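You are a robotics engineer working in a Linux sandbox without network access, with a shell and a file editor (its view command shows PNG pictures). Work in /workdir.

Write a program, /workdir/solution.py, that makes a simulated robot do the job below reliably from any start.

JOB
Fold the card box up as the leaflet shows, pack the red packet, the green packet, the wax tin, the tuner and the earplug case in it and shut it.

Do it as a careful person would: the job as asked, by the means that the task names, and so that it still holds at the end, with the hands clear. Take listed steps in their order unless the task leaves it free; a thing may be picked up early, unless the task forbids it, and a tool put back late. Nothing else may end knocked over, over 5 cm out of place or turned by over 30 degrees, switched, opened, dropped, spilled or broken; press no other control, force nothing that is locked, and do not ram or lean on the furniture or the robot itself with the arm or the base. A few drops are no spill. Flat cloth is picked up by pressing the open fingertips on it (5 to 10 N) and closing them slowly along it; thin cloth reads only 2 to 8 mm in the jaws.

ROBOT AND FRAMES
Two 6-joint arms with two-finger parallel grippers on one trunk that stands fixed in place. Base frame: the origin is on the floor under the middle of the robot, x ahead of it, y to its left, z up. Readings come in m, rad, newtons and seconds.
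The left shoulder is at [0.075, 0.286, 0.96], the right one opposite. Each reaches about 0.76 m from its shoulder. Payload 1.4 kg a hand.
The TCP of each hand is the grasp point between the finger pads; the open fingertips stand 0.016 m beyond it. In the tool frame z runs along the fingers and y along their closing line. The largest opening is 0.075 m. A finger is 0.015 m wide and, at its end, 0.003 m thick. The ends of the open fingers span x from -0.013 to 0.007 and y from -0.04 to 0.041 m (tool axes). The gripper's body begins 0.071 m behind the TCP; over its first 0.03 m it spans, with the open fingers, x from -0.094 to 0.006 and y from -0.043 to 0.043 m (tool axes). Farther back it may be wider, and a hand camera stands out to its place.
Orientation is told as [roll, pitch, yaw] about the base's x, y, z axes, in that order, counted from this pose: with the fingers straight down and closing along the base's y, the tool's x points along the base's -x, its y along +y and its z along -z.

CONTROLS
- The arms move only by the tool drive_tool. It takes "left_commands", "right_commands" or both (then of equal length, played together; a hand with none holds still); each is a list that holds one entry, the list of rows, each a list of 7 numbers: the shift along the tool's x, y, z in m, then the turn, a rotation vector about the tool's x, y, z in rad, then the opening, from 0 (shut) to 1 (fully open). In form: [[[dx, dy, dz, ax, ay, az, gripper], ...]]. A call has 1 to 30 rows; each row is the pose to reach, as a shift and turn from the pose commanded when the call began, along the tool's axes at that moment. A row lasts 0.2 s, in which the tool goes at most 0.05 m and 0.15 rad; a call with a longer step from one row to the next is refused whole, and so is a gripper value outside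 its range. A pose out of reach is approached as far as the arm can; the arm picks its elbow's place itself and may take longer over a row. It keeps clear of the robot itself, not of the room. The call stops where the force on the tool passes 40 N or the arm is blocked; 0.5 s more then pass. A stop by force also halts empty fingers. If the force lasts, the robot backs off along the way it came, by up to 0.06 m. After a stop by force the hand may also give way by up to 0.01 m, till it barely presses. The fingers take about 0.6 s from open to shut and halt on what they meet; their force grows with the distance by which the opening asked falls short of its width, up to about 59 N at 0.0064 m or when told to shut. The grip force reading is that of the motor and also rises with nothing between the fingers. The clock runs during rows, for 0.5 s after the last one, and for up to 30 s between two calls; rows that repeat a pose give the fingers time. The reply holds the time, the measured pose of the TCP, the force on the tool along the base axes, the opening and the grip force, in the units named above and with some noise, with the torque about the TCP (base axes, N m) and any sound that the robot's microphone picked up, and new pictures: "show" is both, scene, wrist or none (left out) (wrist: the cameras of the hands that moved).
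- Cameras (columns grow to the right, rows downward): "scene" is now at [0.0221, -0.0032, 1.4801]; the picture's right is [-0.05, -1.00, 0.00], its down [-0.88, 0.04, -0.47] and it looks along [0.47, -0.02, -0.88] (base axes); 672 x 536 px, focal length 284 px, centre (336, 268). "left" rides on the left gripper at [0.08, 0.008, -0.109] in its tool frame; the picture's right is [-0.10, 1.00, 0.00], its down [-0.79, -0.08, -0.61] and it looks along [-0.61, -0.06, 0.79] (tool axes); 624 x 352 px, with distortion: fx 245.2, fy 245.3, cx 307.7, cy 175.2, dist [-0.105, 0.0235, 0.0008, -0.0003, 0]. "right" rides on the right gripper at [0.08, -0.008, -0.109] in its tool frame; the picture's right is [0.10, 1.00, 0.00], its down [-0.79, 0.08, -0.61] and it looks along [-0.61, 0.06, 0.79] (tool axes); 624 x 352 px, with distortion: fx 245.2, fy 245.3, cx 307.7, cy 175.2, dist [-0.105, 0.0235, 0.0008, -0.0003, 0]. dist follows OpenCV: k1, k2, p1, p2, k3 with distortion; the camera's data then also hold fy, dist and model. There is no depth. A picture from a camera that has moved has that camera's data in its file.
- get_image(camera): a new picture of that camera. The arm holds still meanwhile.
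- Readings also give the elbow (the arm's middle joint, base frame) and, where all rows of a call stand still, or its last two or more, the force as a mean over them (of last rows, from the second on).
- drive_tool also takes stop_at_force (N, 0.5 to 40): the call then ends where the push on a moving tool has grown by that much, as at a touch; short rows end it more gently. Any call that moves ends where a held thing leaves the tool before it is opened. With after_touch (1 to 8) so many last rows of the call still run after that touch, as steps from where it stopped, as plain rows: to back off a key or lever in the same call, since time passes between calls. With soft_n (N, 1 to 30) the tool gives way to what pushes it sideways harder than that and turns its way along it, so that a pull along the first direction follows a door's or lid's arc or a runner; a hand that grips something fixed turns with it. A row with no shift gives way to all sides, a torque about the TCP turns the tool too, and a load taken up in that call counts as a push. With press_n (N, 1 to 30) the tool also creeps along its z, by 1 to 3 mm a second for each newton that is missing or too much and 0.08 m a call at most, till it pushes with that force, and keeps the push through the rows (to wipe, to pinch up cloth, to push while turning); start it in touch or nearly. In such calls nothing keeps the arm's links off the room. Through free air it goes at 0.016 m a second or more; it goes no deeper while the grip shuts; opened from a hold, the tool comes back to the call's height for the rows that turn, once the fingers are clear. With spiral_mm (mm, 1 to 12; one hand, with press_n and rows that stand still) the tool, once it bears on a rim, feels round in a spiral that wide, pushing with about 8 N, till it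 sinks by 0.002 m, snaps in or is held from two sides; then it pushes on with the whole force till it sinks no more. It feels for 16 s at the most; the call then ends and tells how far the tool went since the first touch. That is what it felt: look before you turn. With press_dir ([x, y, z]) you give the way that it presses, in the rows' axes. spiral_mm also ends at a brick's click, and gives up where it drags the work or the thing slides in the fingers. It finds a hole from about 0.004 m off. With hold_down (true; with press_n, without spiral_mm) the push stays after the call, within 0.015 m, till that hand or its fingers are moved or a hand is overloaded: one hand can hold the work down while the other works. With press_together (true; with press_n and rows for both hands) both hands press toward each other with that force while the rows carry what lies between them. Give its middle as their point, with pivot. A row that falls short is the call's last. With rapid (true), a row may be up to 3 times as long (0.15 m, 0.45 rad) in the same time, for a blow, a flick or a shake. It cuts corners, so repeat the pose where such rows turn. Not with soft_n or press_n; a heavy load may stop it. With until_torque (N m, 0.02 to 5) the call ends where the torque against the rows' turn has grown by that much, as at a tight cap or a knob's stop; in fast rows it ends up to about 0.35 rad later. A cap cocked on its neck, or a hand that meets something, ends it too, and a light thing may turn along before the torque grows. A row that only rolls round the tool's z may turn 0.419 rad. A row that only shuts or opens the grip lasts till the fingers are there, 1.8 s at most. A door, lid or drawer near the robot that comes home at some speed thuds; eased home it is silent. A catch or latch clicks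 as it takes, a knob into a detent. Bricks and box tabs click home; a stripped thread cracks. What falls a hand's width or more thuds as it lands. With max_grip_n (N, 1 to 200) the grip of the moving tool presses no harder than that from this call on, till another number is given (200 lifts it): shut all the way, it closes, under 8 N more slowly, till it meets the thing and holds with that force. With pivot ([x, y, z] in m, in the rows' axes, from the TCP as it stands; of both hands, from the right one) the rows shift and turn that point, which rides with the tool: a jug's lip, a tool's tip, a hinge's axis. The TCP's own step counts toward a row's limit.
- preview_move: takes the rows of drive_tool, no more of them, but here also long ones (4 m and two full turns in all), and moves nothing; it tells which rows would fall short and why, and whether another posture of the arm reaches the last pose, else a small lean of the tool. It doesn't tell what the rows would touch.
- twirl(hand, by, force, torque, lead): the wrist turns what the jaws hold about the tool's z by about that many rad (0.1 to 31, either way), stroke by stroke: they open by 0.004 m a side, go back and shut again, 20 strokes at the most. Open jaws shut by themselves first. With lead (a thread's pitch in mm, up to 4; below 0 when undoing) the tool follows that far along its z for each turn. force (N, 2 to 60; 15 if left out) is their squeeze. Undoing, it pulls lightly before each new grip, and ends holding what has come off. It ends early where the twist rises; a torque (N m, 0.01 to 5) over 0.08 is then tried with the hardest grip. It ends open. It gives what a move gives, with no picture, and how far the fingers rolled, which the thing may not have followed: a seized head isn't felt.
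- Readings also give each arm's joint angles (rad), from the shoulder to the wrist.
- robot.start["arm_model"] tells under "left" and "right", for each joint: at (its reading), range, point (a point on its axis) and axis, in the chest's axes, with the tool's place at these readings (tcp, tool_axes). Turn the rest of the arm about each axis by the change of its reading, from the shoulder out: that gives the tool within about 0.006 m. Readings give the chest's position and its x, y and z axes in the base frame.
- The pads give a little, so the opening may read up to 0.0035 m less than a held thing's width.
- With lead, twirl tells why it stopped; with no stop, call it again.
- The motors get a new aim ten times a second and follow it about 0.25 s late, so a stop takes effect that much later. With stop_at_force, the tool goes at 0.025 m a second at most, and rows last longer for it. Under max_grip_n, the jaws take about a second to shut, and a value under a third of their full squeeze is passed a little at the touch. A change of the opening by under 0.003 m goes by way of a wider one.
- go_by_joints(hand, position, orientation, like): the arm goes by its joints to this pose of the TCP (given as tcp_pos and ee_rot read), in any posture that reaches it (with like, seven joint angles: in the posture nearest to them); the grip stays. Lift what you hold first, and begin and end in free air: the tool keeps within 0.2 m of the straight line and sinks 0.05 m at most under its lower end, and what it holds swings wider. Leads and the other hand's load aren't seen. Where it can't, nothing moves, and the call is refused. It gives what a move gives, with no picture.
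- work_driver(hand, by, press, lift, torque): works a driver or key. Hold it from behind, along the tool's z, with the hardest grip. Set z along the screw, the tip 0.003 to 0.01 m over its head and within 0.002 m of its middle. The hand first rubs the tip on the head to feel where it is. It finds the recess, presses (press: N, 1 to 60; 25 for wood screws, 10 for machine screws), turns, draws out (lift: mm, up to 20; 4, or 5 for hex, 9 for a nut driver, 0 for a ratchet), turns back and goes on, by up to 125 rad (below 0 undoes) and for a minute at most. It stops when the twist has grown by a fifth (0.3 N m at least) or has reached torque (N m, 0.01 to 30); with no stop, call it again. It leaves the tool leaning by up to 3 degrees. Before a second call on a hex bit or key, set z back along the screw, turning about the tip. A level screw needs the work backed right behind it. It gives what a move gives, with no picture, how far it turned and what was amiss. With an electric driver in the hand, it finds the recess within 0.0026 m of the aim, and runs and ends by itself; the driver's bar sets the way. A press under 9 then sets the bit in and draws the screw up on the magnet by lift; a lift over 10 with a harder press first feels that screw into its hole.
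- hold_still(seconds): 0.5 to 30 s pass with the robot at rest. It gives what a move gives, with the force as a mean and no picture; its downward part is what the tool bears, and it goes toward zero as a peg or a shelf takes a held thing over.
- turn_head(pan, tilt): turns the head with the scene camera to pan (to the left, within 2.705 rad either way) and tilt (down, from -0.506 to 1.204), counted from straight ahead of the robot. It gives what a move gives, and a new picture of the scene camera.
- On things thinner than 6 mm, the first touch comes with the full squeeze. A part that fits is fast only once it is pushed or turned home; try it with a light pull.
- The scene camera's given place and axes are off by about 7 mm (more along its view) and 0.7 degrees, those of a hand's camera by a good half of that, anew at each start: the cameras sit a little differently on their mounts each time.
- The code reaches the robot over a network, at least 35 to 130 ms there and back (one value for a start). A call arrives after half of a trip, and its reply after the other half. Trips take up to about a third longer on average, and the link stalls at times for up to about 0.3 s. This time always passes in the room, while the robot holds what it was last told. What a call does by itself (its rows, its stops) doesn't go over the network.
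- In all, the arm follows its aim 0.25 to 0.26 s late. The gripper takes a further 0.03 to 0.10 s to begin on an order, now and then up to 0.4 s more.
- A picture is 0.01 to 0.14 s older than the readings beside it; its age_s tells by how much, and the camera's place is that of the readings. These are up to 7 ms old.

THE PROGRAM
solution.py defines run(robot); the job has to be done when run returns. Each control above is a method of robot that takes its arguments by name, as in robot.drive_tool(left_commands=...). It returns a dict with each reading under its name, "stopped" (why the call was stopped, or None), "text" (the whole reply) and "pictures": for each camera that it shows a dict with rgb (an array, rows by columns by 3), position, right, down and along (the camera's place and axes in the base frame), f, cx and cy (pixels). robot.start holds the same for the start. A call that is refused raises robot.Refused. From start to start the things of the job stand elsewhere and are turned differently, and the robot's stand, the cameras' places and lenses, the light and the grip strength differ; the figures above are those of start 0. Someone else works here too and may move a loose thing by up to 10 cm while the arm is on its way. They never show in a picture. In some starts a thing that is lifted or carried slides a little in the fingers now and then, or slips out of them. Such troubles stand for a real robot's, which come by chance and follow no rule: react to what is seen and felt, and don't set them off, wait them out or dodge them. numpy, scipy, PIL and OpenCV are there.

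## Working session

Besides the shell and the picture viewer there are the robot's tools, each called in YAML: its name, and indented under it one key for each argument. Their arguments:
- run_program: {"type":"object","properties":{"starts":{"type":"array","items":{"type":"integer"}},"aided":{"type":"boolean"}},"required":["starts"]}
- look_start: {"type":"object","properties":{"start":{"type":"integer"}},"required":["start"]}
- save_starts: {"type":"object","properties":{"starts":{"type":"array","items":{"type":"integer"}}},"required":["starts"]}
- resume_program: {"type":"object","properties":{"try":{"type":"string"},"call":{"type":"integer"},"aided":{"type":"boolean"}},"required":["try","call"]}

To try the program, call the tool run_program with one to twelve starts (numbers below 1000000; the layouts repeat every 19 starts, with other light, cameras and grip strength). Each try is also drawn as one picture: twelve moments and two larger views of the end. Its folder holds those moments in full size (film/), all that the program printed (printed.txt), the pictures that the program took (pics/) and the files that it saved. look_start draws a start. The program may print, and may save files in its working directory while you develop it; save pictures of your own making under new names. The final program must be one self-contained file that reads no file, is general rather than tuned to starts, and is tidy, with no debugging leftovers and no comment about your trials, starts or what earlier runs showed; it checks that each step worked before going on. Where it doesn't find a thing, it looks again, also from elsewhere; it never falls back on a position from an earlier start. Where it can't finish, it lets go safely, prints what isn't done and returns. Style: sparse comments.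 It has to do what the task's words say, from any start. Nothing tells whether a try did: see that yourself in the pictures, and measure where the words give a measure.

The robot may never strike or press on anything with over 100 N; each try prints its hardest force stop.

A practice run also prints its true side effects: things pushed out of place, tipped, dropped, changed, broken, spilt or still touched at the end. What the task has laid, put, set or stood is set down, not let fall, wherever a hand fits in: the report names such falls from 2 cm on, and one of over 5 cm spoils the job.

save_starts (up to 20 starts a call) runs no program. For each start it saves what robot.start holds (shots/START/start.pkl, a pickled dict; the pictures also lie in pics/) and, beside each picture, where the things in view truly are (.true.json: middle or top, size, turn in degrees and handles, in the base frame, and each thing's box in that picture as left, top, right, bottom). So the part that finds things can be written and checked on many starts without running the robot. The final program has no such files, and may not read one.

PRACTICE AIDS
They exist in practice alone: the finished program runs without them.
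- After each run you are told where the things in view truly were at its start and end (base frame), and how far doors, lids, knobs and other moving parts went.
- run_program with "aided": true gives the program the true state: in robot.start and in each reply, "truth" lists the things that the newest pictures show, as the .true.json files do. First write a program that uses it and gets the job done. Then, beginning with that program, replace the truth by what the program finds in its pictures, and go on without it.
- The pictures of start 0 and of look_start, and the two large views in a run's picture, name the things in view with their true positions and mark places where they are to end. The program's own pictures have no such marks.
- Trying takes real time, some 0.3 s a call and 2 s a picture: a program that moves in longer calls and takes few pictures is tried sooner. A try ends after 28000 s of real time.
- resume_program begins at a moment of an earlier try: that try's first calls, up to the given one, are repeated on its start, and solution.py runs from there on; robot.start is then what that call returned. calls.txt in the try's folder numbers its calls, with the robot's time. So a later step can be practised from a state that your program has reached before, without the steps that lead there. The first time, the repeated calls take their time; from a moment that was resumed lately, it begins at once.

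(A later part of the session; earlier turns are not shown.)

View /workdir/runs/119_start615/film.png

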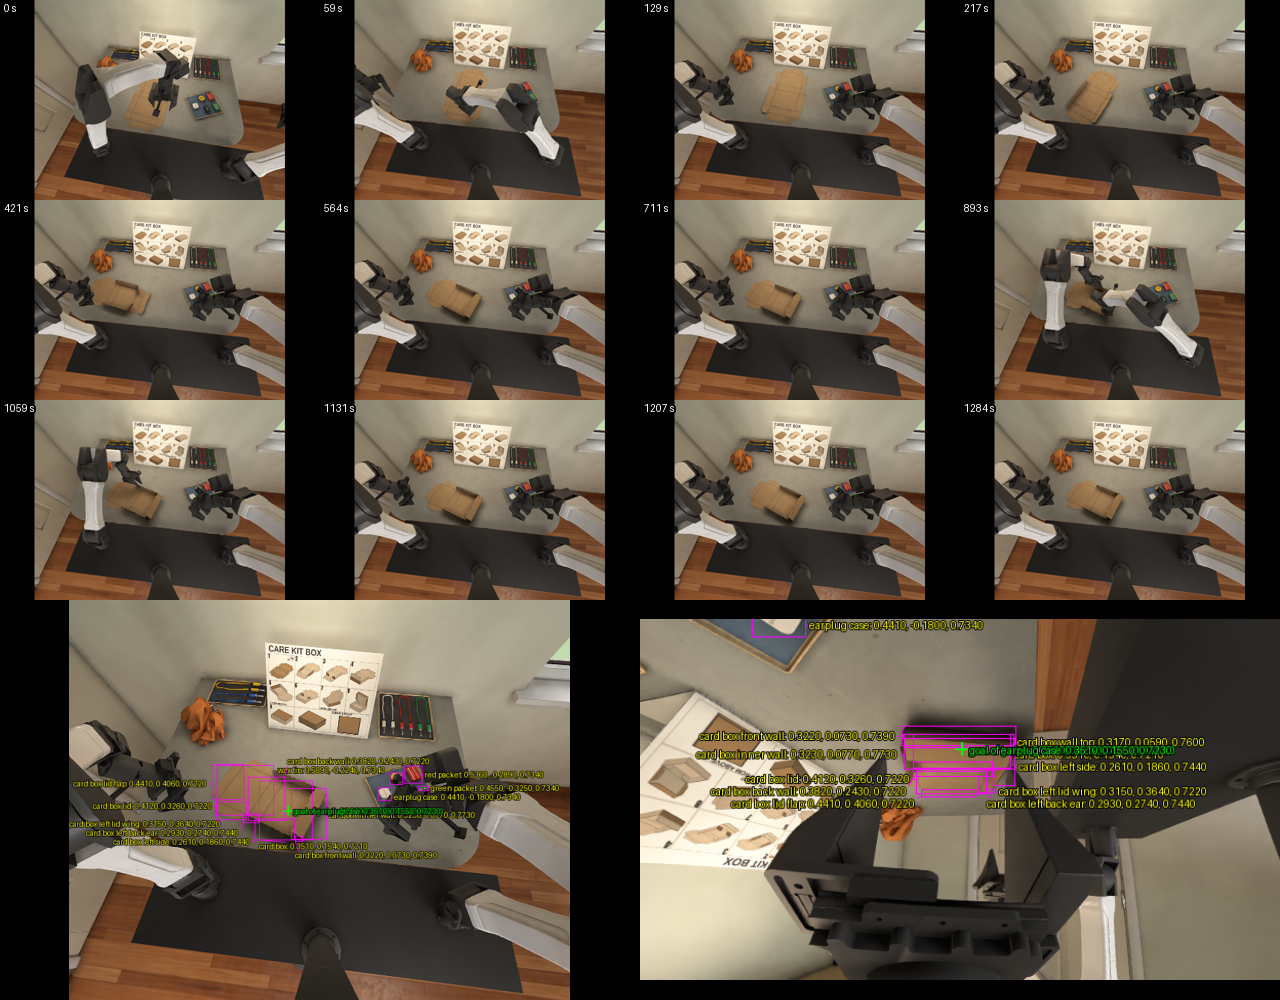

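```bash
cd /workdir && sed -n 1,70p src/p6_job.py; echo ...; sed -n 129,400p src/p6_job.py; echo ...; sed -n 526,545p src/p6_job.py
```

```text
SETTING = 25
SIDES = {-1: 'left', 1: 'right'}
LOCKED = {'front': 89.5, 'top': 82, 'inner': 97, **{name: 89.5 for name in PANELS if name.endswith(('side', 'front ear'))}}


class Bench:
    """The hands, what is known of the box, and the moves that all folds share."""

    def __init__(self, robot):
        self.robot, self.hands = robot, Hands(robot)
        self.box = self.clutter = None
        self.working, self.further = [], collections.Counter()

    @property
    def left(self):
        return self.hands.arms['left']

    @property
    def right(self):
        return self.hands.arms['right']

    def achieve(self, what, creases, done, action, tries=12):
        """Repeat an action until its result is seen."""
        for _ in range(tries):
            if done():
                return
            self.working = creases
            mark(self, what)
            try:
                action()
            except Trouble as trouble:
                note('TROUBLE', str(trouble)[:70], trace(trouble))
                print(f'{what}: {trouble}')
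                self.recover()
        if not done():
            raise Failure(what)

    def recover(self):
        self.hands.withdraw()
        if 'lid' in self.working:
            self.look_at_lid()
        else:
            self.look()

    def expect(self, changes):
        self.box = self.box.changed(changes)

    def watch(self):
        for h in ('right', 'left'):
            self.hands.park(h)
        return [self.hands.picture(name) for name in ('scene', 'right', 'left')]

    def look(self, changes=None):
        """See how the box lies now; changes are the angles that the last move should have left."""
        fixed = LOCKED if self.hands.clicks else {}
        guess = self.box.changed({**(changes or {}), **fixed})
        moved = [*(self.working if changes is None else changes)] + ['back'] * int(guess['back'] > 15)
        unsure = [name for name in PANELS if name in moved and name not in fixed]
        loose = [name for name in PANELS if guess[name] > 35 and name not in (*unsure, *fixed, 'back', 'lid')]
        seen = track(self.watch(), guess, unsure, loose)
        self.box = seen.changed({name: (seen[name] + guess[name]) / 2 for name in unsure
                                 if abs(seen[name] - guess[name]) < 7 and name not in ('back', 'lid')})
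        self.hands.headroom['left'] = self.box.height + 0.045

    def look_at_lid(self):
        self.box = track_lid(self.watch(), self.box)
        self.hands.headroom['left'] = self.box.height + 0.045

...
    def crease(self, name, spot, length=0.0):
        return Crease(self.left, self.box, name, spot, length)

    def lift_flap(self, crease, to=55, spare=0.005):
        """One fingertip pins the card by the crease while the other hooks the flap's edge and lifts it."""
        hands, above = self.hands, crease.pinch(0, 0, 0.005)
        hands.travel('left', raised(crease.pinch(0, 0, spare), 0.008), 0.1)
        hands.settle('left', raised(above, 0.005))
        hands.go('left', crease.pinch(0, 4, 0.005), crease.pinch(0, 4), crease.pinch(0, 4), crease.pinch(0, 21), speed=0.04)
        hands.go('left', opened(crease.pinch(0, 21), 0.02), max_grip_n=12, wait=3)
        for angle in swing(10, to):
            hands.go('left', opened(crease.pinch(angle, min(21, 29 - angle / 4)), 0.02), turn=0.3)
            hooked = hands.gap('left') > crease.length - 0.012
            if not hooked:
                break
        note(' lift', angle, round(hands.gap('left') * 1e3))
        hands.go('left', crease.pinch(angle - 5, 0, 0.007), raised(crease.pinch(angle / 2, 0, 0.007), 0.07))
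        return hooked

    def grasp(self, *path):
        self.hands.go('left', *path, speed=0.06, max_grip_n=200, wait=4)
        if not 0.0008 < self.hands.gap('left') < 0.0055:
            raise Trouble('the card is not between the fingers')

    def take_flap(self, crease, rest):
        """Get the pads on both faces of a raised flap; returns its angle and the fingertips' radius."""
        hands, angle = self.hands, max(rest, 30 if crease.aloft else 36)
        edge = crease.place + crease.length * crease.ray(rest)
        overlap = min(crease.length - 0.014, 0.028, (edge[2] - TABLE - 0.008) / np.sin(np.radians(angle)))
        mouth = edge + crease.ray(angle + 90) * (0.005 if rest < 36 else 0)
        wide = 0.05 if crease.aloft else np.interp(rest, (45, 65), (0.026, 0.042))
        hands.travel('left', crease.hand(mouth + 0.02 * crease.ray(angle) + 0.03 * UP, max(angle, 50), wide), 0.1)
        hands.go('left', crease.hand(mouth + 0.015 * crease.ray(angle), angle, wide),
                 off_table(crease.hand(mouth - 0.004 * crease.ray(angle), angle, wide)),
                 off_table(crease.hand(mouth - overlap * crease.ray(angle), angle, wide - 0.004)), speed=0.06)
        self.grasp(*[off_table(crease.grip(angle, crease.length - overlap, gap)) for gap in (0.016, 0.008, 0)])
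        return angle, crease.length - overlap

    def let_go(self, h, gap=0.025):
        pose = opened(self.hands.aim(h), gap)
        self.hands.go(h, pose, pose, pose, backed(pose, 0.04))

    def fold_flap(self, name, spot, length, to, most, slant=None, dip=0):
        """Raise a flap, or bend a raised one so far over that it springs back to where it should stand."""
        # A raised lid is dipped while its flaps are bent, so that the box bears on the table.
        crease, dipped = (Crease(self.left, self.box.changed({'back': self.box['back'] - by}), name, spot, length, slant) for by in (0, dip))
        if not crease.aloft and length * np.sin(np.radians(self.box[name])) < 0.0135:
            self.lift_flap(crease)
            return self.look({name: 23 + self.box[name] / 2})
        start, radius = self.take_flap(crease, self.box[name])
        deep = length - radius > 0.018
        end = min(most, to + self.further[name]) if deep else 85
        self.hands.go('left', *[dipped.grip(a, radius) for a in swing(start, end)], wait=2)
        if deep:
            self.further[name] += 4
            for _ in range(self.further[name] // 4):
                self.hands.hold(SETTING)
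        note(' bent', self.robot.true.get(name))
        rest = sprung(end) + (10 if deep else 2)
        self.hands.go('left', *[dipped.grip(a, radius) for a in swing(end, rest)], crease.grip(rest, radius))
        self.let_go('left')
        self.look({name: sprung(end) + 9.5 * deep})

    def slide_box(self, *places):
        """Take the box by a standing side and slide it."""
        box, grips = self.box, []
        for (y, slant), s, flip in itertools.product(((0, 0), (25, 0), (50, 0), (45, 18), (45, -18)), SIDES, (1, -1)):
            name = f'{SIDES[s]} side'
            if box[name] > 55 and (y < 30 or box[f'{SIDES[s]} back ear'] < 20):
                crease, angle = self.crease(name, (91.5 * s, y), 0.045), np.clip(box[name] + 1, 80, 88.5)
                crease.flip = flip
                grips.append(crease.hand(crease.place + 0.02 * crease.ray(angle), angle, 0, slant))

        def ease(pose):
            return min(self.left.ease(pose), self.left.ease(backed(pose, 0.04)))
        paths = [self.left.as_far_as([grip, *carried(grip, box, places)], 0.045) for grip in grips]
        path = max(paths, key=lambda path: min(map(ease, path), default=-99) + 0.2 * len(path), default=[])
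        if not path:
            raise Trouble('no standing side is in reach to take the box by')
        grip = path[0]
        self.hands.travel('left', opened(backed(grip, 0.04), 0.03), 0.1)
        self.grasp(opened(grip, 0.03), grip)
        self.hands.go('left', *path, speed=0.12, turn=0.5, wait=1)
        p, R = self.hands.pose('left')
        turn = R @ grip[1].T
        self.expect(dict(zip(PLACE, (*(p + turn @ (box.at(0, 0, 0) - grip[0]))[:2], wrap(box['yaw'] + np.degrees(rotvec(turn)[2]))))))
        self.let_go('left')
        self.look({})

    def bring(self, place, within=0.02):
        """Slide the box to a place, round the other things, unless it lies there."""
        for _ in range(4):
            here = self.box.place
            way = place - here
            if np.linalg.norm(way[:2]) < within and abs(way[2]) < 350 * within:
                return
            goal = here + way / np.ceil(abs(way[2]) / 135 + 1e-6)

            def cost(aside):
                places = np.vstack([np.linspace(end, (here + goal) / 2 + aside, 6) for end in (here, goal)])
                return self.clutter.crowding(places, self.box.rim()).sum() + np.linalg.norm(aside) + (places[-1, 0] < 0.3)
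            aside = min((vec(x, y, 0) for x in (0, -0.04) for y in (0, -0.04, 0.04) if abs(way[2]) > 40 or x == y == 0), key=cost)
            self.slide_box((here + goal) / 2 + aside, goal)

    def near_arm(self, x, y, yaw, least=0.295):
        """A place for the box, following the left arm's own offset but keeping off the robot."""
        return vec(max(x + self.left.error[6], least + self.left.drift[0]), y + self.left.error[7], yaw)

    def pin(self, h, y, press):
        """Shut fingertips pin the card, leaning toward their own arm."""
        crease = Crease(self.hands.arms[h], self.box, *(('back', (-15, y)) if h == 'left' else ('front', (10, y))), 0)
        pose = crease.hand(crease.place + 0.003 * UP, 48, 0, 0)
        self.hands.travel(h, raised(pose, 0.02), 0.1)
        self.hands.go(h, pose, crease.arm.pushing(pose, -press * UP, crease.place), speed=0.08)
        return pose


class Folder(Bench):
    """The folds of the leaflet."""

    def fold_side(self, s):
        name = f'{SIDES[s]} side'
        if s > 0:
            self.bring(station(self.left, (91.5, 20), -22, 0.31 + self.left.tucked, -90), 0.035)
        elif self.box[name] < 12 and off_first_station(self.left, self.box.place) > 1.25:
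            self.lay_blank()
        self.fold_flap(name, (91.5 * s, 20), 0.045, 140, 143)

    def swing_ear(self, side, end):
        """One fingertip pins the flat wall while the other swings the ear in."""
        self.bring(self.near_arm(0.315, 0.17, -68) if end > 0 else self.near_arm(0.35, 0.19, 10))
        box, hands, name = self.box, self.hands, f"{SIDES[side]} {'back' if end > 0 else 'front'} ear"
        pin = box.at(35 * side, 92 if end > 0 else -108, 3)

        def compass(angle, press):
            foot = pin - 0.0001 * press * UP
            span = box.at((91.5 - 40 * np.sin(np.radians(angle))) * side, (68.5 + 40 * np.cos(np.radians(angle))) * end, 3) - pin
            span += np.interp(angle, (70, 105), (0.14, 0.45)) * np.linalg.norm(span) * UP
            closing = unit(span)
            pose = tip_pose(foot + span / 2, unit(closing * closing[2] - UP), -side * end * closing, np.linalg.norm(span))
            return self.left.pushing(pose, -press * UP, foot)
        arc = swing(0, (140 if end > 0 else 120) + min(self.further[name], 8))
        hands.travel('left', raised(compass(-26, 0), 0.05), 0.1)
        hands.go('left', raised(compass(-26, 0), 0.008), speed=0.08, max_grip_n=200)
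        hands.go('left', compass(-26, 16), *[compass(a, 16) for a in arc], speed=0.05, turn=0.5, wait=2)
        self.further[name] += 4
        hands.hold(SETTING)
        note(' swung', self.robot.true.get(name))
        hands.go('left', *[compass(a, 16) for a in swing(arc[-1], 48)], compass(48, 0), raised(compass(48, 0), 0.07), speed=0.1)
        self.look({name: 93 if end > 0 else 76})

    def curl_front(self):
        """Bend the crease at the top of the front wall while that wall is pinned flat."""
        self.bring(station(self.left, (-22, -116.5), -20, 0.3, 8))
        if self.box['top'] + self.box['inner'] < 13:
            crease = self.crease('top', (-22, -116.5), 0.0495)
            # A fingertip on the narrow top strip would leave all of the bend to the next crease.
            crease.inset = 0.005
            lifted = self.lift_flap(crease, 48)
            self.expect({'inner': 5})
            self.look({'top': 10})
            if not lifted:
                return
        hands, crease = self.hands, Crease(self.right, self.box, 'top', (50, -116.5), 0.0495)
        crease.flip = 1

        def curling(angle, push, radius=0.03, gap=0.02):
            tip = crease.place + radius * crease.ray(angle) + 0.002 * crease.ray(angle - 90)
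            return self.right.pushing(crease.hand(tip + gap / 2 * crease.ray(130), 40, gap, -12), push * crease.ray(angle + 90), tip)
        held = self.pin('left', -104, 20)
        hands.travel('right', backed(curling(3, 0, 0.06, 0.05), 0.05), 0.1)
        hands.go('right', curling(3, 0, 0.06, 0.05), speed=0.05, max_grip_n=200)
        # A crease that has given is soft, and too hard a push then slides off the flap.
        soft = self.box['top'] + self.box['inner'] > 29
        push = 4.5 + self.further['soft top'] % 3 * 2 if soft else 8 + min(self.further['top'], 1)
        self.further['soft top' if soft else 'top'] += 1
        hands.go('right', curling(6, 0, 0.046, 0.045), curling(13, 1, 0.038, 0.038), curling(25, push / 2 - 1, 0.033, 0.028),
                 curling(42, push - 1.5, 0.032), *[curling(a, push, 0.032) for a in (55, 70)],
                 *[curling(a, min(push, 6.5)) for a in range(85, 131, 15)], speed=0.07, wait=2)
        hands.hold(10)
        note(' curled', self.robot.true.get('top'), self.robot.true.get('inner'), push)
        hands.go('right', curling(100, 2), curling(70, 0), backed(curling(60, 0), 0.04))
        hands.go('left', held, backed(held, 0.06))
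        self.expect({'inner': 10})
        self.look({'top': 66})

    def hold_side(self, side, press):
        """The left hand grips a side, sets it upright and holds the box down by it."""
        crease = self.crease(f'{SIDES[side]} side', (91.5 * side, 58), 0.045)
        *leaning, upright = (crease.hand(crease.place + 0.024 * crease.ray(a), a, 0, 25 * side * crease.flip) for a in range(80, 93, 2))
        start = max(leaning, key=lambda pose: min(0.1, self.left.margin(*backed(pose, 0.04)[:2])))
        self.hands.travel('left', opened(backed(start, 0.04), 0.03), 0.1)
        self.hands.go('left', opened(start, 0.03), start, max_grip_n=200, wait=3)
        self.hands.go('left', self.left.pushing(upright, -press * UP - crease.way, upright[0]), speed=0.08)
        return upright

    def seat_front(self):
        """Press on the standing double wall until its tabs drop into their slots, squeezing it again if need be."""
        hands, crease = self.hands, self.crease('front', (0, -68))

        def over(height, gap, turn=0):
            return crease.place + (height + FINGERTIP) * UP, rz(self.box['yaw'] + turn) @ DOWN, gap
        if self.further['front']:
            hands.travel('left', over(0.06, 0.04), 0.1)
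            hands.go('left', over(0.008, 0.04), speed=0.06, max_grip_n=200)
            hands.go('left', over(0.008, 0), wait=6)
            hands.go('left', *[over(0.008, 0.04)] * 4, over(0.06, 0.04))
        self.further['front'] += 1
        ridge = over(0.046, 0.07, -90)
        hands.travel('left', raised(ridge, 0.02), 0.1)
        hands.go('left', ridge, self.left.pushing(ridge, -18 * UP, ridge[0]), speed=0.04, wait=4)
        hands.go('left', ridge, raised(ridge, 0.04), speed=0.08)
        self.look()

    def roll_front(self):
        """Raise the front wall, roll the inner wall over the ears and squeeze its tabs home."""
        if self.box['front'] > 72:
            return self.seat_front()
        if self.box['front'] < 13:
            self.bring(station(self.left, (-22, -116.5), -20, 0.3, 8), 0.05)
            self.lift_flap(self.crease('front', (-18, -71.5), 0.047), spare=0.02)
            return self.look({'front': 22})
        self.bring(self.near_arm(0.36, 0.16, -20), 0.015)
        hands, crease = self.hands, Crease(self.right, self.box, 'front', (30, -71.5), 0.045)
        crease.flip, rest = 1, max(22, self.box['front'])

        def raising(front, push):
            tip = crease.place + np.interp(rest, (22, 35), (0.038, 0.033)) * crease.ray(front) + 0.002 * crease.ray(front - 90)
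            return self.right.pushing(crease.hand(tip + 0.035 * crease.ray(130), 40, 0.07, -5), push * crease.ray(front + 95), tip)

        def rolling(top, inner, angle):
            tip, across = on_inner_wall(crease, 90, top, inner, 0.031, CARD / 2), crease.ray(angle - 90)
            gap = (CARD / 2 - (tip - crease.place) @ crease.way) / (across @ crease.way)
            return crease.hand(tip + gap / 2 * across, angle, gap, -18)

        def astride(height, width, gap, slant=-18):
            return crease.hand(crease.place + height * UP - (width - CARD) / 2 * crease.way, 88, gap, slant)

        def lean(pose, push, press, **options):
            hands.go('right', self.right.pushing(pose, -push * crease.way - press * UP, pose[0]), speed=0.06, **options)
        held = self.pin('left', 35, 18)
        hands.travel('right', backed(raising(rest - 10, 0), 0.06), 0.1)
        hands.go('right', raising(rest - 10, 0), speed=0.08, max_grip_n=200)
        hands.go('right', *[raising(a, np.interp(a - rest, (2, 18, 66), (2.5, 5, 7.8))) for a in swing(rest + 2, 88, 16)], speed=0.06)
        if np.linalg.norm(hands.pose('right')[0] - raising(88, 0)[0]) > 0.028:
            raise Trouble('the finger slid off the front wall')
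        lean(rolling(65, 12, 50), 7, 2)
        lean(rolling(80, 15, 58), 6, 6)
        hands.go('left', held)
        hands.go('left', self.hold_side(-1, 0))
        self.let_go('left')
        held = self.hold_side(1, 8)
        note(' held', self.robot.news())
        lean(rolling(90, 30, 76), 2, 4)
        lean(rolling(90, 60, 88), 2, 4)
        lean(astride(0.006, 0.034, 0.034), 2, 4, wait=3)
        lean(astride(0.006, 0.034, 0.034), 2, 0)
        lean(astride(0.006, 0.012, 0), 1, 0, wait=5)
        for slant in (-8, -22, -8, -18):
            lean(astride(0.007, 0.01, 0, slant), 1, 0)
        note(' squeezed', hands.gap('right') * 1e3, self.robot.news())
        lean(astride(0.007, 0.01, 0), 1, 0, max_grip_n=10, wait=5)
        hands.move({'right': [astride(0.007, 0.01, 0)], 'left': [held]})
        self.let_go('left')
        self.let_go('right', 0.04)
        self.look({'front': 88, 'top': 72, 'inner': 105})

    def fold_tuck(self):
        self.bring(self.near_arm(0.33, 0.13, -5, 0.31), 0.02)
        self.fold_flap('flap', (-20, 249.5), 0.0375, 118, 126, slant=8, dip=max(0, self.box['back'] - 32))

    def fold_wing(self, s):
...
    def fold_up(self):
        def fold(name, least, action, *arguments):
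            self.achieve(f'folding the {name}', [name], lambda: self.box[name] > least - max(0, self.further[name] - 8),
                         lambda: action(*arguments))
        for s in SIDES:
            fold(f'{SIDES[s]} side', 75, self.fold_side, s)
        for s in (1, -1):
            fold(f'{SIDES[s]} front ear', 63, self.swing_ear, s, -1)
        self.achieve('bending the top of the front wall', ['top'], lambda: self.box['top'] + self.box['inner'] > 58, self.curl_front)
        self.achieve('locking the front wall', ['front', 'top', 'inner'],
                     lambda: self.hands.clicks and self.further['front'], self.roll_front)
        for s in (1, -1):
            fold(f'{SIDES[s]} back ear', 87, self.swing_ear, s, 1)
        fold('back', 35, self.raise_back)
        for s in (1, -1):
            fold(f'{SIDES[s]} wing', 83.5, self.fold_wing, s)
        fold('flap', 58, self.fold_tuck)
```

```bash
cd /workdir && cat src/p5_moves.py; sed -n 1,115p src/p3_box.py; sed -n 50,82p src/p4b_track.py; ls *.py
```

```text
def tool_axes(fingers, closing):
    return np.c_[cross(closing, fingers), closing, fingers]


def tip_pose(tips, fingers, closing, gap):
    return tips - FINGERTIP * fingers, tool_axes(fingers, closing), gap


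def raised(pose, by):
    return pose[0] + by * UP, pose[1], pose[2]


def backed(pose, by):
    return pose[0] - by * pose[1][:, 2], pose[1], pose[2]


def opened(pose, gap):
    return pose[0], pose[1], gap


def off_table(pose):
    p, R, gap = pose
    lowest = p[2] + FINGERTIP * R[2, 2] - 0.007 * abs(R[2, 0]) - (gap / 2 + 0.003) * abs(R[2, 1])
    return raised(pose, max(0, TABLE + 0.002 - lowest))


def swing(start, end, step=12):
    return np.linspace(start, end, int(abs(end - start) / step) + 2)


class Crease:
    """Poses of a hand at one spot of a crease of the lid, or of a panel that lies on the table."""

    def __init__(self, arm, box, name, spot, length, slant=None):
        p, R = box.frame('lid' if PANELS[name][0] == 'lid' else 'floor')
        self.arm, self.length, self.inset = arm, length, 0.0
        self.place, self.way, self.up = p + R @ vec(*spot, 0) / 1000, R @ PANELS[name][2], R[:, 2]
        self.flip = np.sign(cross(self.up, self.way) @ (arm.base - self.place))
        self.aloft = self.place[2] > TABLE + 0.04
        self.slant = max(range(0, 31, 5) if slant is None else [slant], key=lambda slant: min(
            0.15, *(arm.margin(*self.hand(self.place + r * self.ray(a), a, 0, slant)[:2]) for a, r in ((36, 0.06), (150, 0.02)))))

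    def ray(self, angle):
        return np.cos(np.radians(angle)) * self.way + np.sin(np.radians(angle)) * self.up

    def hand(self, tips, angle, gap, slant=None):
        slant = np.radians(self.slant if slant is None else slant)
        back = np.cos(slant) * self.ray(angle) + np.sin(slant) * self.flip * cross(self.up, self.way)
        return tip_pose(tips, -back, self.flip * self.ray(angle - 90), gap)

    def pinch(self, angle, press, spare=0.0):
        """One fingertip presses just inside the crease, the other is at the flap's edge."""
        sink = 0.00015 * press * UP
        inner = self.place - max(self.inset, 0.002 + min(spare, 0.005)) * self.way + CARD / 2 * UP - sink
        outer = self.place + (self.length + spare) * self.ray(angle) + CARD / 2 * self.ray(angle - 90) - 0.67 * sink
        tilt = np.degrees(np.arcsin(unit(outer - inner)[2]))
        return self.arm.pushing(self.hand((inner + outer) / 2, 90 + tilt, np.linalg.norm(outer - inner), 0), -press * UP, inner)

    def grip(self, angle, radius, gap=0.0):
        """The pads on both faces of the flap."""
        return self.hand(self.place + radius * self.ray(angle), angle, gap)


def carried(pose, box, places):
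    """The poses of a hand that slides the box through places given as x, y and yaw."""
    p, R, gap = pose
    path, last = [], vec(box['x'], box['y'], box['yaw'])
    for place in places:
        for x, y, yaw in np.linspace(last, place, len(swing(last[2], place[2])))[1:]:
            turn = rz(yaw - box['yaw'])
            path.append((vec(x, y, TABLE) + turn @ (p - box.at(0, 0, 0)), turn @ R, gap))
        last = place
    return path


def station(arm, spot, bearing, radius, yaw):
    """The box's place that has a spot of it at a bearing and radius from an arm, turned by yaw from that bearing."""
    centre = arm.root + rz(bearing) @ vec(radius, 0, 0) - rz(bearing + yaw) @ vec(*spot, 0) / 1000
    return vec(centre[0], centre[1], bearing + yaw)


def on_inner_wall(crease, front, top, inner, reach, off=0.0):
    total = front + top + inner
    return (crease.place + 0.045 * crease.ray(front) + 0.007 * crease.ray(front + top)
            + reach * crease.ray(total) + off * crease.ray(total - 90))


def sprung(angle):
    """Where a crease comes to rest after it was bent this far."""
    return max(0, 0.58 * angle - 8)


def mirrored(half):
    return half + [(-x, y) for x, y in half[::-1]]


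def panel_table():
    """Each panel of the blank: parent, a point on its crease, the way it lies from there, outline (mm)."""
    table = {
        'floor': (None, (0, 0), (0, 1), mirrored([(91.5, -71.5), (91.5, 71.5)])),
        'front': ('floor', (0, -71.5), (0, -1), mirrored([(89.5, -116.5), (89.5, -71.5)])),
        'top': ('front', (0, -116.5), (0, -1), mirrored([(89, -123.5), (89, -116.5)])),
        'inner': ('top', (0, -123.5), (0, -1), mirrored(
            [(33, -166), (36, -169), (65, -169), (68, -166), (86.5, -166), (89, -123.5)])),
        'back': ('floor', (0, 71.5), (0, 1), mirrored([(89.5, 71.5), (89.5, 116.5)])),
        'lid': ('back', (0, 116.5), (0, 1), mirrored([(86.5, 116.5), (86.5, 249.5)])),
        'flap': ('lid', (0, 249.5), (0, 1), mirrored([(83, 249.5), (69, 287)]))}
    for s, side in ((1, 'right'), (-1, 'left')):
        for name, parent, (x, y), (u, v), outline in (
                ('side', 'floor', (91.5, 0), (1, 0), [(91.5, -68.5), (136.5, -68.5), (136.5, 68.5), (91.5, 68.5)]),
                ('front ear', side + ' side', (115, -68.5), (0, -1),
                 [(94.5, -126.5), (125.5, -126.5), (135, -107), (135, -68.5), (94.5, -68.5)]),
                ('back ear', side + ' side', (115, 68.5), (0, 1),
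                 [(94.5, 68.5), (135, 68.5), (135, 101), (123.5, 120.7), (94.5, 120.7)]),
                ('wing', 'lid', (86.5, 190), (1, 0),
                 [(86.5, 121), (100, 129), (110, 140), (118, 152), (124.5, 167), (124.5, 229), (86.5, 242.7)])):
            table[f'{side} {name}'] = (parent, (s * x, y), (s * u, v), [(s * a, b) for a, b in outline[::s]])
    return {name: (parent, vec(*at, 0) / 1000, vec(*way, 0), np.array(outline) / 1000)
            for name, (parent, at, way, outline) in table.items()}


PANELS = panel_table()
CARD = 0.003


def edge_points(name, step=0.005):
    """Points on a panel's free edges and on its crease: place, outward way, whether on the crease."""
    parent, at, way, outline = PANELS[name]
    rows = []
    for a, b in zip(outline, np.roll(outline, -1, 0)):
        length, along = np.linalg.norm(b - a), unit(b - a)
        out = vec(along[1], -along[0], 0)
        if any(p == name and w @ out > 0.999 for p, _, w, _ in PANELS.values()):
            continue
        crease = parent is not None and way @ out < -0.999
        rows += [[*(a + along * s), 0, *out, crease] for s in np.arange(0.003, length - 0.002, step)]
    return np.array(rows).reshape(-1, 7)


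def lineage(name):
    return [name] + lineage(PANELS[name][0]) if name else []


EDGES = {name: edge_points(name) for name in PANELS}
BOUNDS = {name: ConvexHull(panel[3]).equations for name, panel in PANELS.items()}
HANGS_ON = {name: np.array([name in lineage(other) for other in PANELS]) for name in PANELS}


class Box:
    """Where the floor lies (x, y in m; yaw in degrees) and how far each crease is folded (degrees)."""

    def __init__(self, x, y, yaw, **folds):
        self.state = {'x': x, 'y': y, 'yaw': yaw, **dict.fromkeys(PANELS, 0.0), **folds}
        self.frames = {'floor': (vec(x, y, TABLE + CARD / 2), rz(yaw))}

    def __getitem__(self, key):
        return self.state[key]

    def changed(self, changes):
        return Box(**{**self.state, **changes})

    @property
    def place(self):
        return vec(self['x'], self['y'], self['yaw'])

    @property
    def height(self):
        return max(self.corners(name)[:, 2].max() for name in PANELS) - TABLE

    @property
    def closure(self):
        """The lid's angle to the table: 180 when it is shut."""
        return self['back'] + self['lid']

    def rim(self):
        """Points along the free edges, in the floor's frame."""
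        home = self.changed({'x': 0, 'y': 0, 'yaw': 0})
        frames = ((home.frame(name), e[e[:, 6] == 0, :3]) for name, e in EDGES.items())
        return np.vstack([points @ R.T + p for (p, R), points in frames])[::7]

    def frame(self, name='floor'):
        """Shift and turn that take a panel from the flat blank to where it is."""
        if name not in self.frames:
            parent, at, way, _ = PANELS[name]
            (p, R), fold = self.frame(parent), rotv(cross(way, UP) * np.radians(self[name]))
            self.frames[name] = p + R @ (at - fold @ at), R @ fold
        return self.frames[name]

    def corners(self, name):
        p, R = self.frame(name)
        return PANELS[name][3] @ R[:, :2].T + p

    def motion(self, key, points, panels):
        """How points on these panels move as one figure of the state grows."""
        if key in ('x', 'y'):
            return np.eye(3)['xy'.index(key)]
        if key == 'yaw':
            return np.radians(np.cross(UP, points - self.at(0, 0, 0)))
        (p, R), (_, at, way, _) = self.frame(key), PANELS[key]
        return np.radians(np.cross(R @ cross(way, UP), points - p - R @ at)) * HANGS_ON[key][panels, None]

    def at(self, x, y, z):
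        """A point given in mm from the floor's middle, z from the table."""
        return vec(self['x'], self['y'], TABLE) + rz(self['yaw']) @ vec(x, y, z) / 1000

    return total


def track(views, box, unsure, loose):
    """The box as the pictures show it; unsure creases may stand at any angle, loose ones may have given a little."""
    place = {'x': 0.01, 'y': 0.01, 'yaw': 3}
    found = find_outline(views[0], box, range(-30, 31, 3), 1.0)[0]
    maps = [card_map(view, found) for view in views[:2]]
    box = max((refine(views[:1], guess, place, (6, 4, 3)) for guess in (box, found)), key=lambda guess: support(views, maps, guess))
    for name in sorted(unsure, key=lambda name: len(lineage(name))) * (1 + (len(unsure) > 1)):
        angles = np.r_[box[name], np.arange(0, 94, 2) if name in ('back', 'lid') else np.arange(0, 118, 4)]
        scores = [support(views, maps, box.changed({name: angle})) - min(7, 0.3 * abs(angle - box[name])) for angle in angles]
        box = refine(views, box.changed({name: angles[np.argmax(scores)]}), {**place, name: 5}, (3,))
    for name in loose:
        give = max(range(-30, 19, 6), key=lambda by: support(views, maps, box.changed({name: box[name] + by})) - 12 * (by != 0))
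        box = box.changed({name: box[name] + give})
    return refine(views, box, {**place, **dict.fromkeys(loose, 0.25), **dict.fromkeys(unsure, 4)}, (4, 3, 2))


def track_lid(views, box):
    """The box with its lid shut, stuck ajar or sprung open, whichever the pictures bear out best."""
    spreads = {'x': 0.01, 'y': 0.01, 'yaw': 3, 'back': 3, 'lid': 3, 'flap': 5}
    guesses = [box.changed({'back': back, 'lid': lid, 'flap': flap})
               for back, lid, flap in [(88, 92, 87), (86, 80, 55), *[(50, lid, 63) for lid in range(0, 61, 10)]]]
    fits = [refine(views, track(views, guess, [], []), spreads, (6, 4, 3, 2)) for guess in guesses]
    maps = [card_map(view, fits[0]) for view in views[:2]]
    best = max(fits, key=lambda fit: support(views, maps, fit))
    # A flap that is in but not right down shows as a band of the front wall's shade.
    bands = np.array([[best.at(x, y, z) for x in range(-50, 51, 5)] for y, z in ((-73, 25), (-60, 53), (50, 52))])
    wall, flap, top = np.median(sample(views[1].light, views[1].project(bands)), 1)
    if best.closure > 150 and abs(flap - top) > 2 * abs(flap - wall) + 0.06 * top:
        return refine(views, box.changed({'back': 86, 'lid': 85, 'flap': 91}), {key: spreads[key] for key in PLACE}, (6, 4, 3, 2))
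    return best
build.py
col.py
dev.py
dry.py
ends.py
exp.py
exp_517.py
exp_cal.py
exp_main.py
exp_whole.py
final.py
fit.py
kin.py
lib.py
lk.py
mont.py
solution.py
stub.py
sub.py
sweep.py
t10.py
t11.py
t12.py
t13.py
t14.py
t15.py
t16.py
t17.py
t18.py
t19.py
t19b.py
t2.py
t20.py
t21.py
t22.py
t23.py
t24.py
t3.py
t30.py
t31.py
t32.py
t33.py
t34.py
t35.py
t36.py
t37.py
t38.py
t39.py
t40.py
t41.py
t42.py
t50.py
t51.py
t52.py
t53.py
t54.py
t55.py
t56.py
t57.py
t58.py
t59.py
t60.py
t61.py
t62.py
t63.py
t64.py
t65.py
t66.py
t7.py
t8.py
t9.py
vis.py
```

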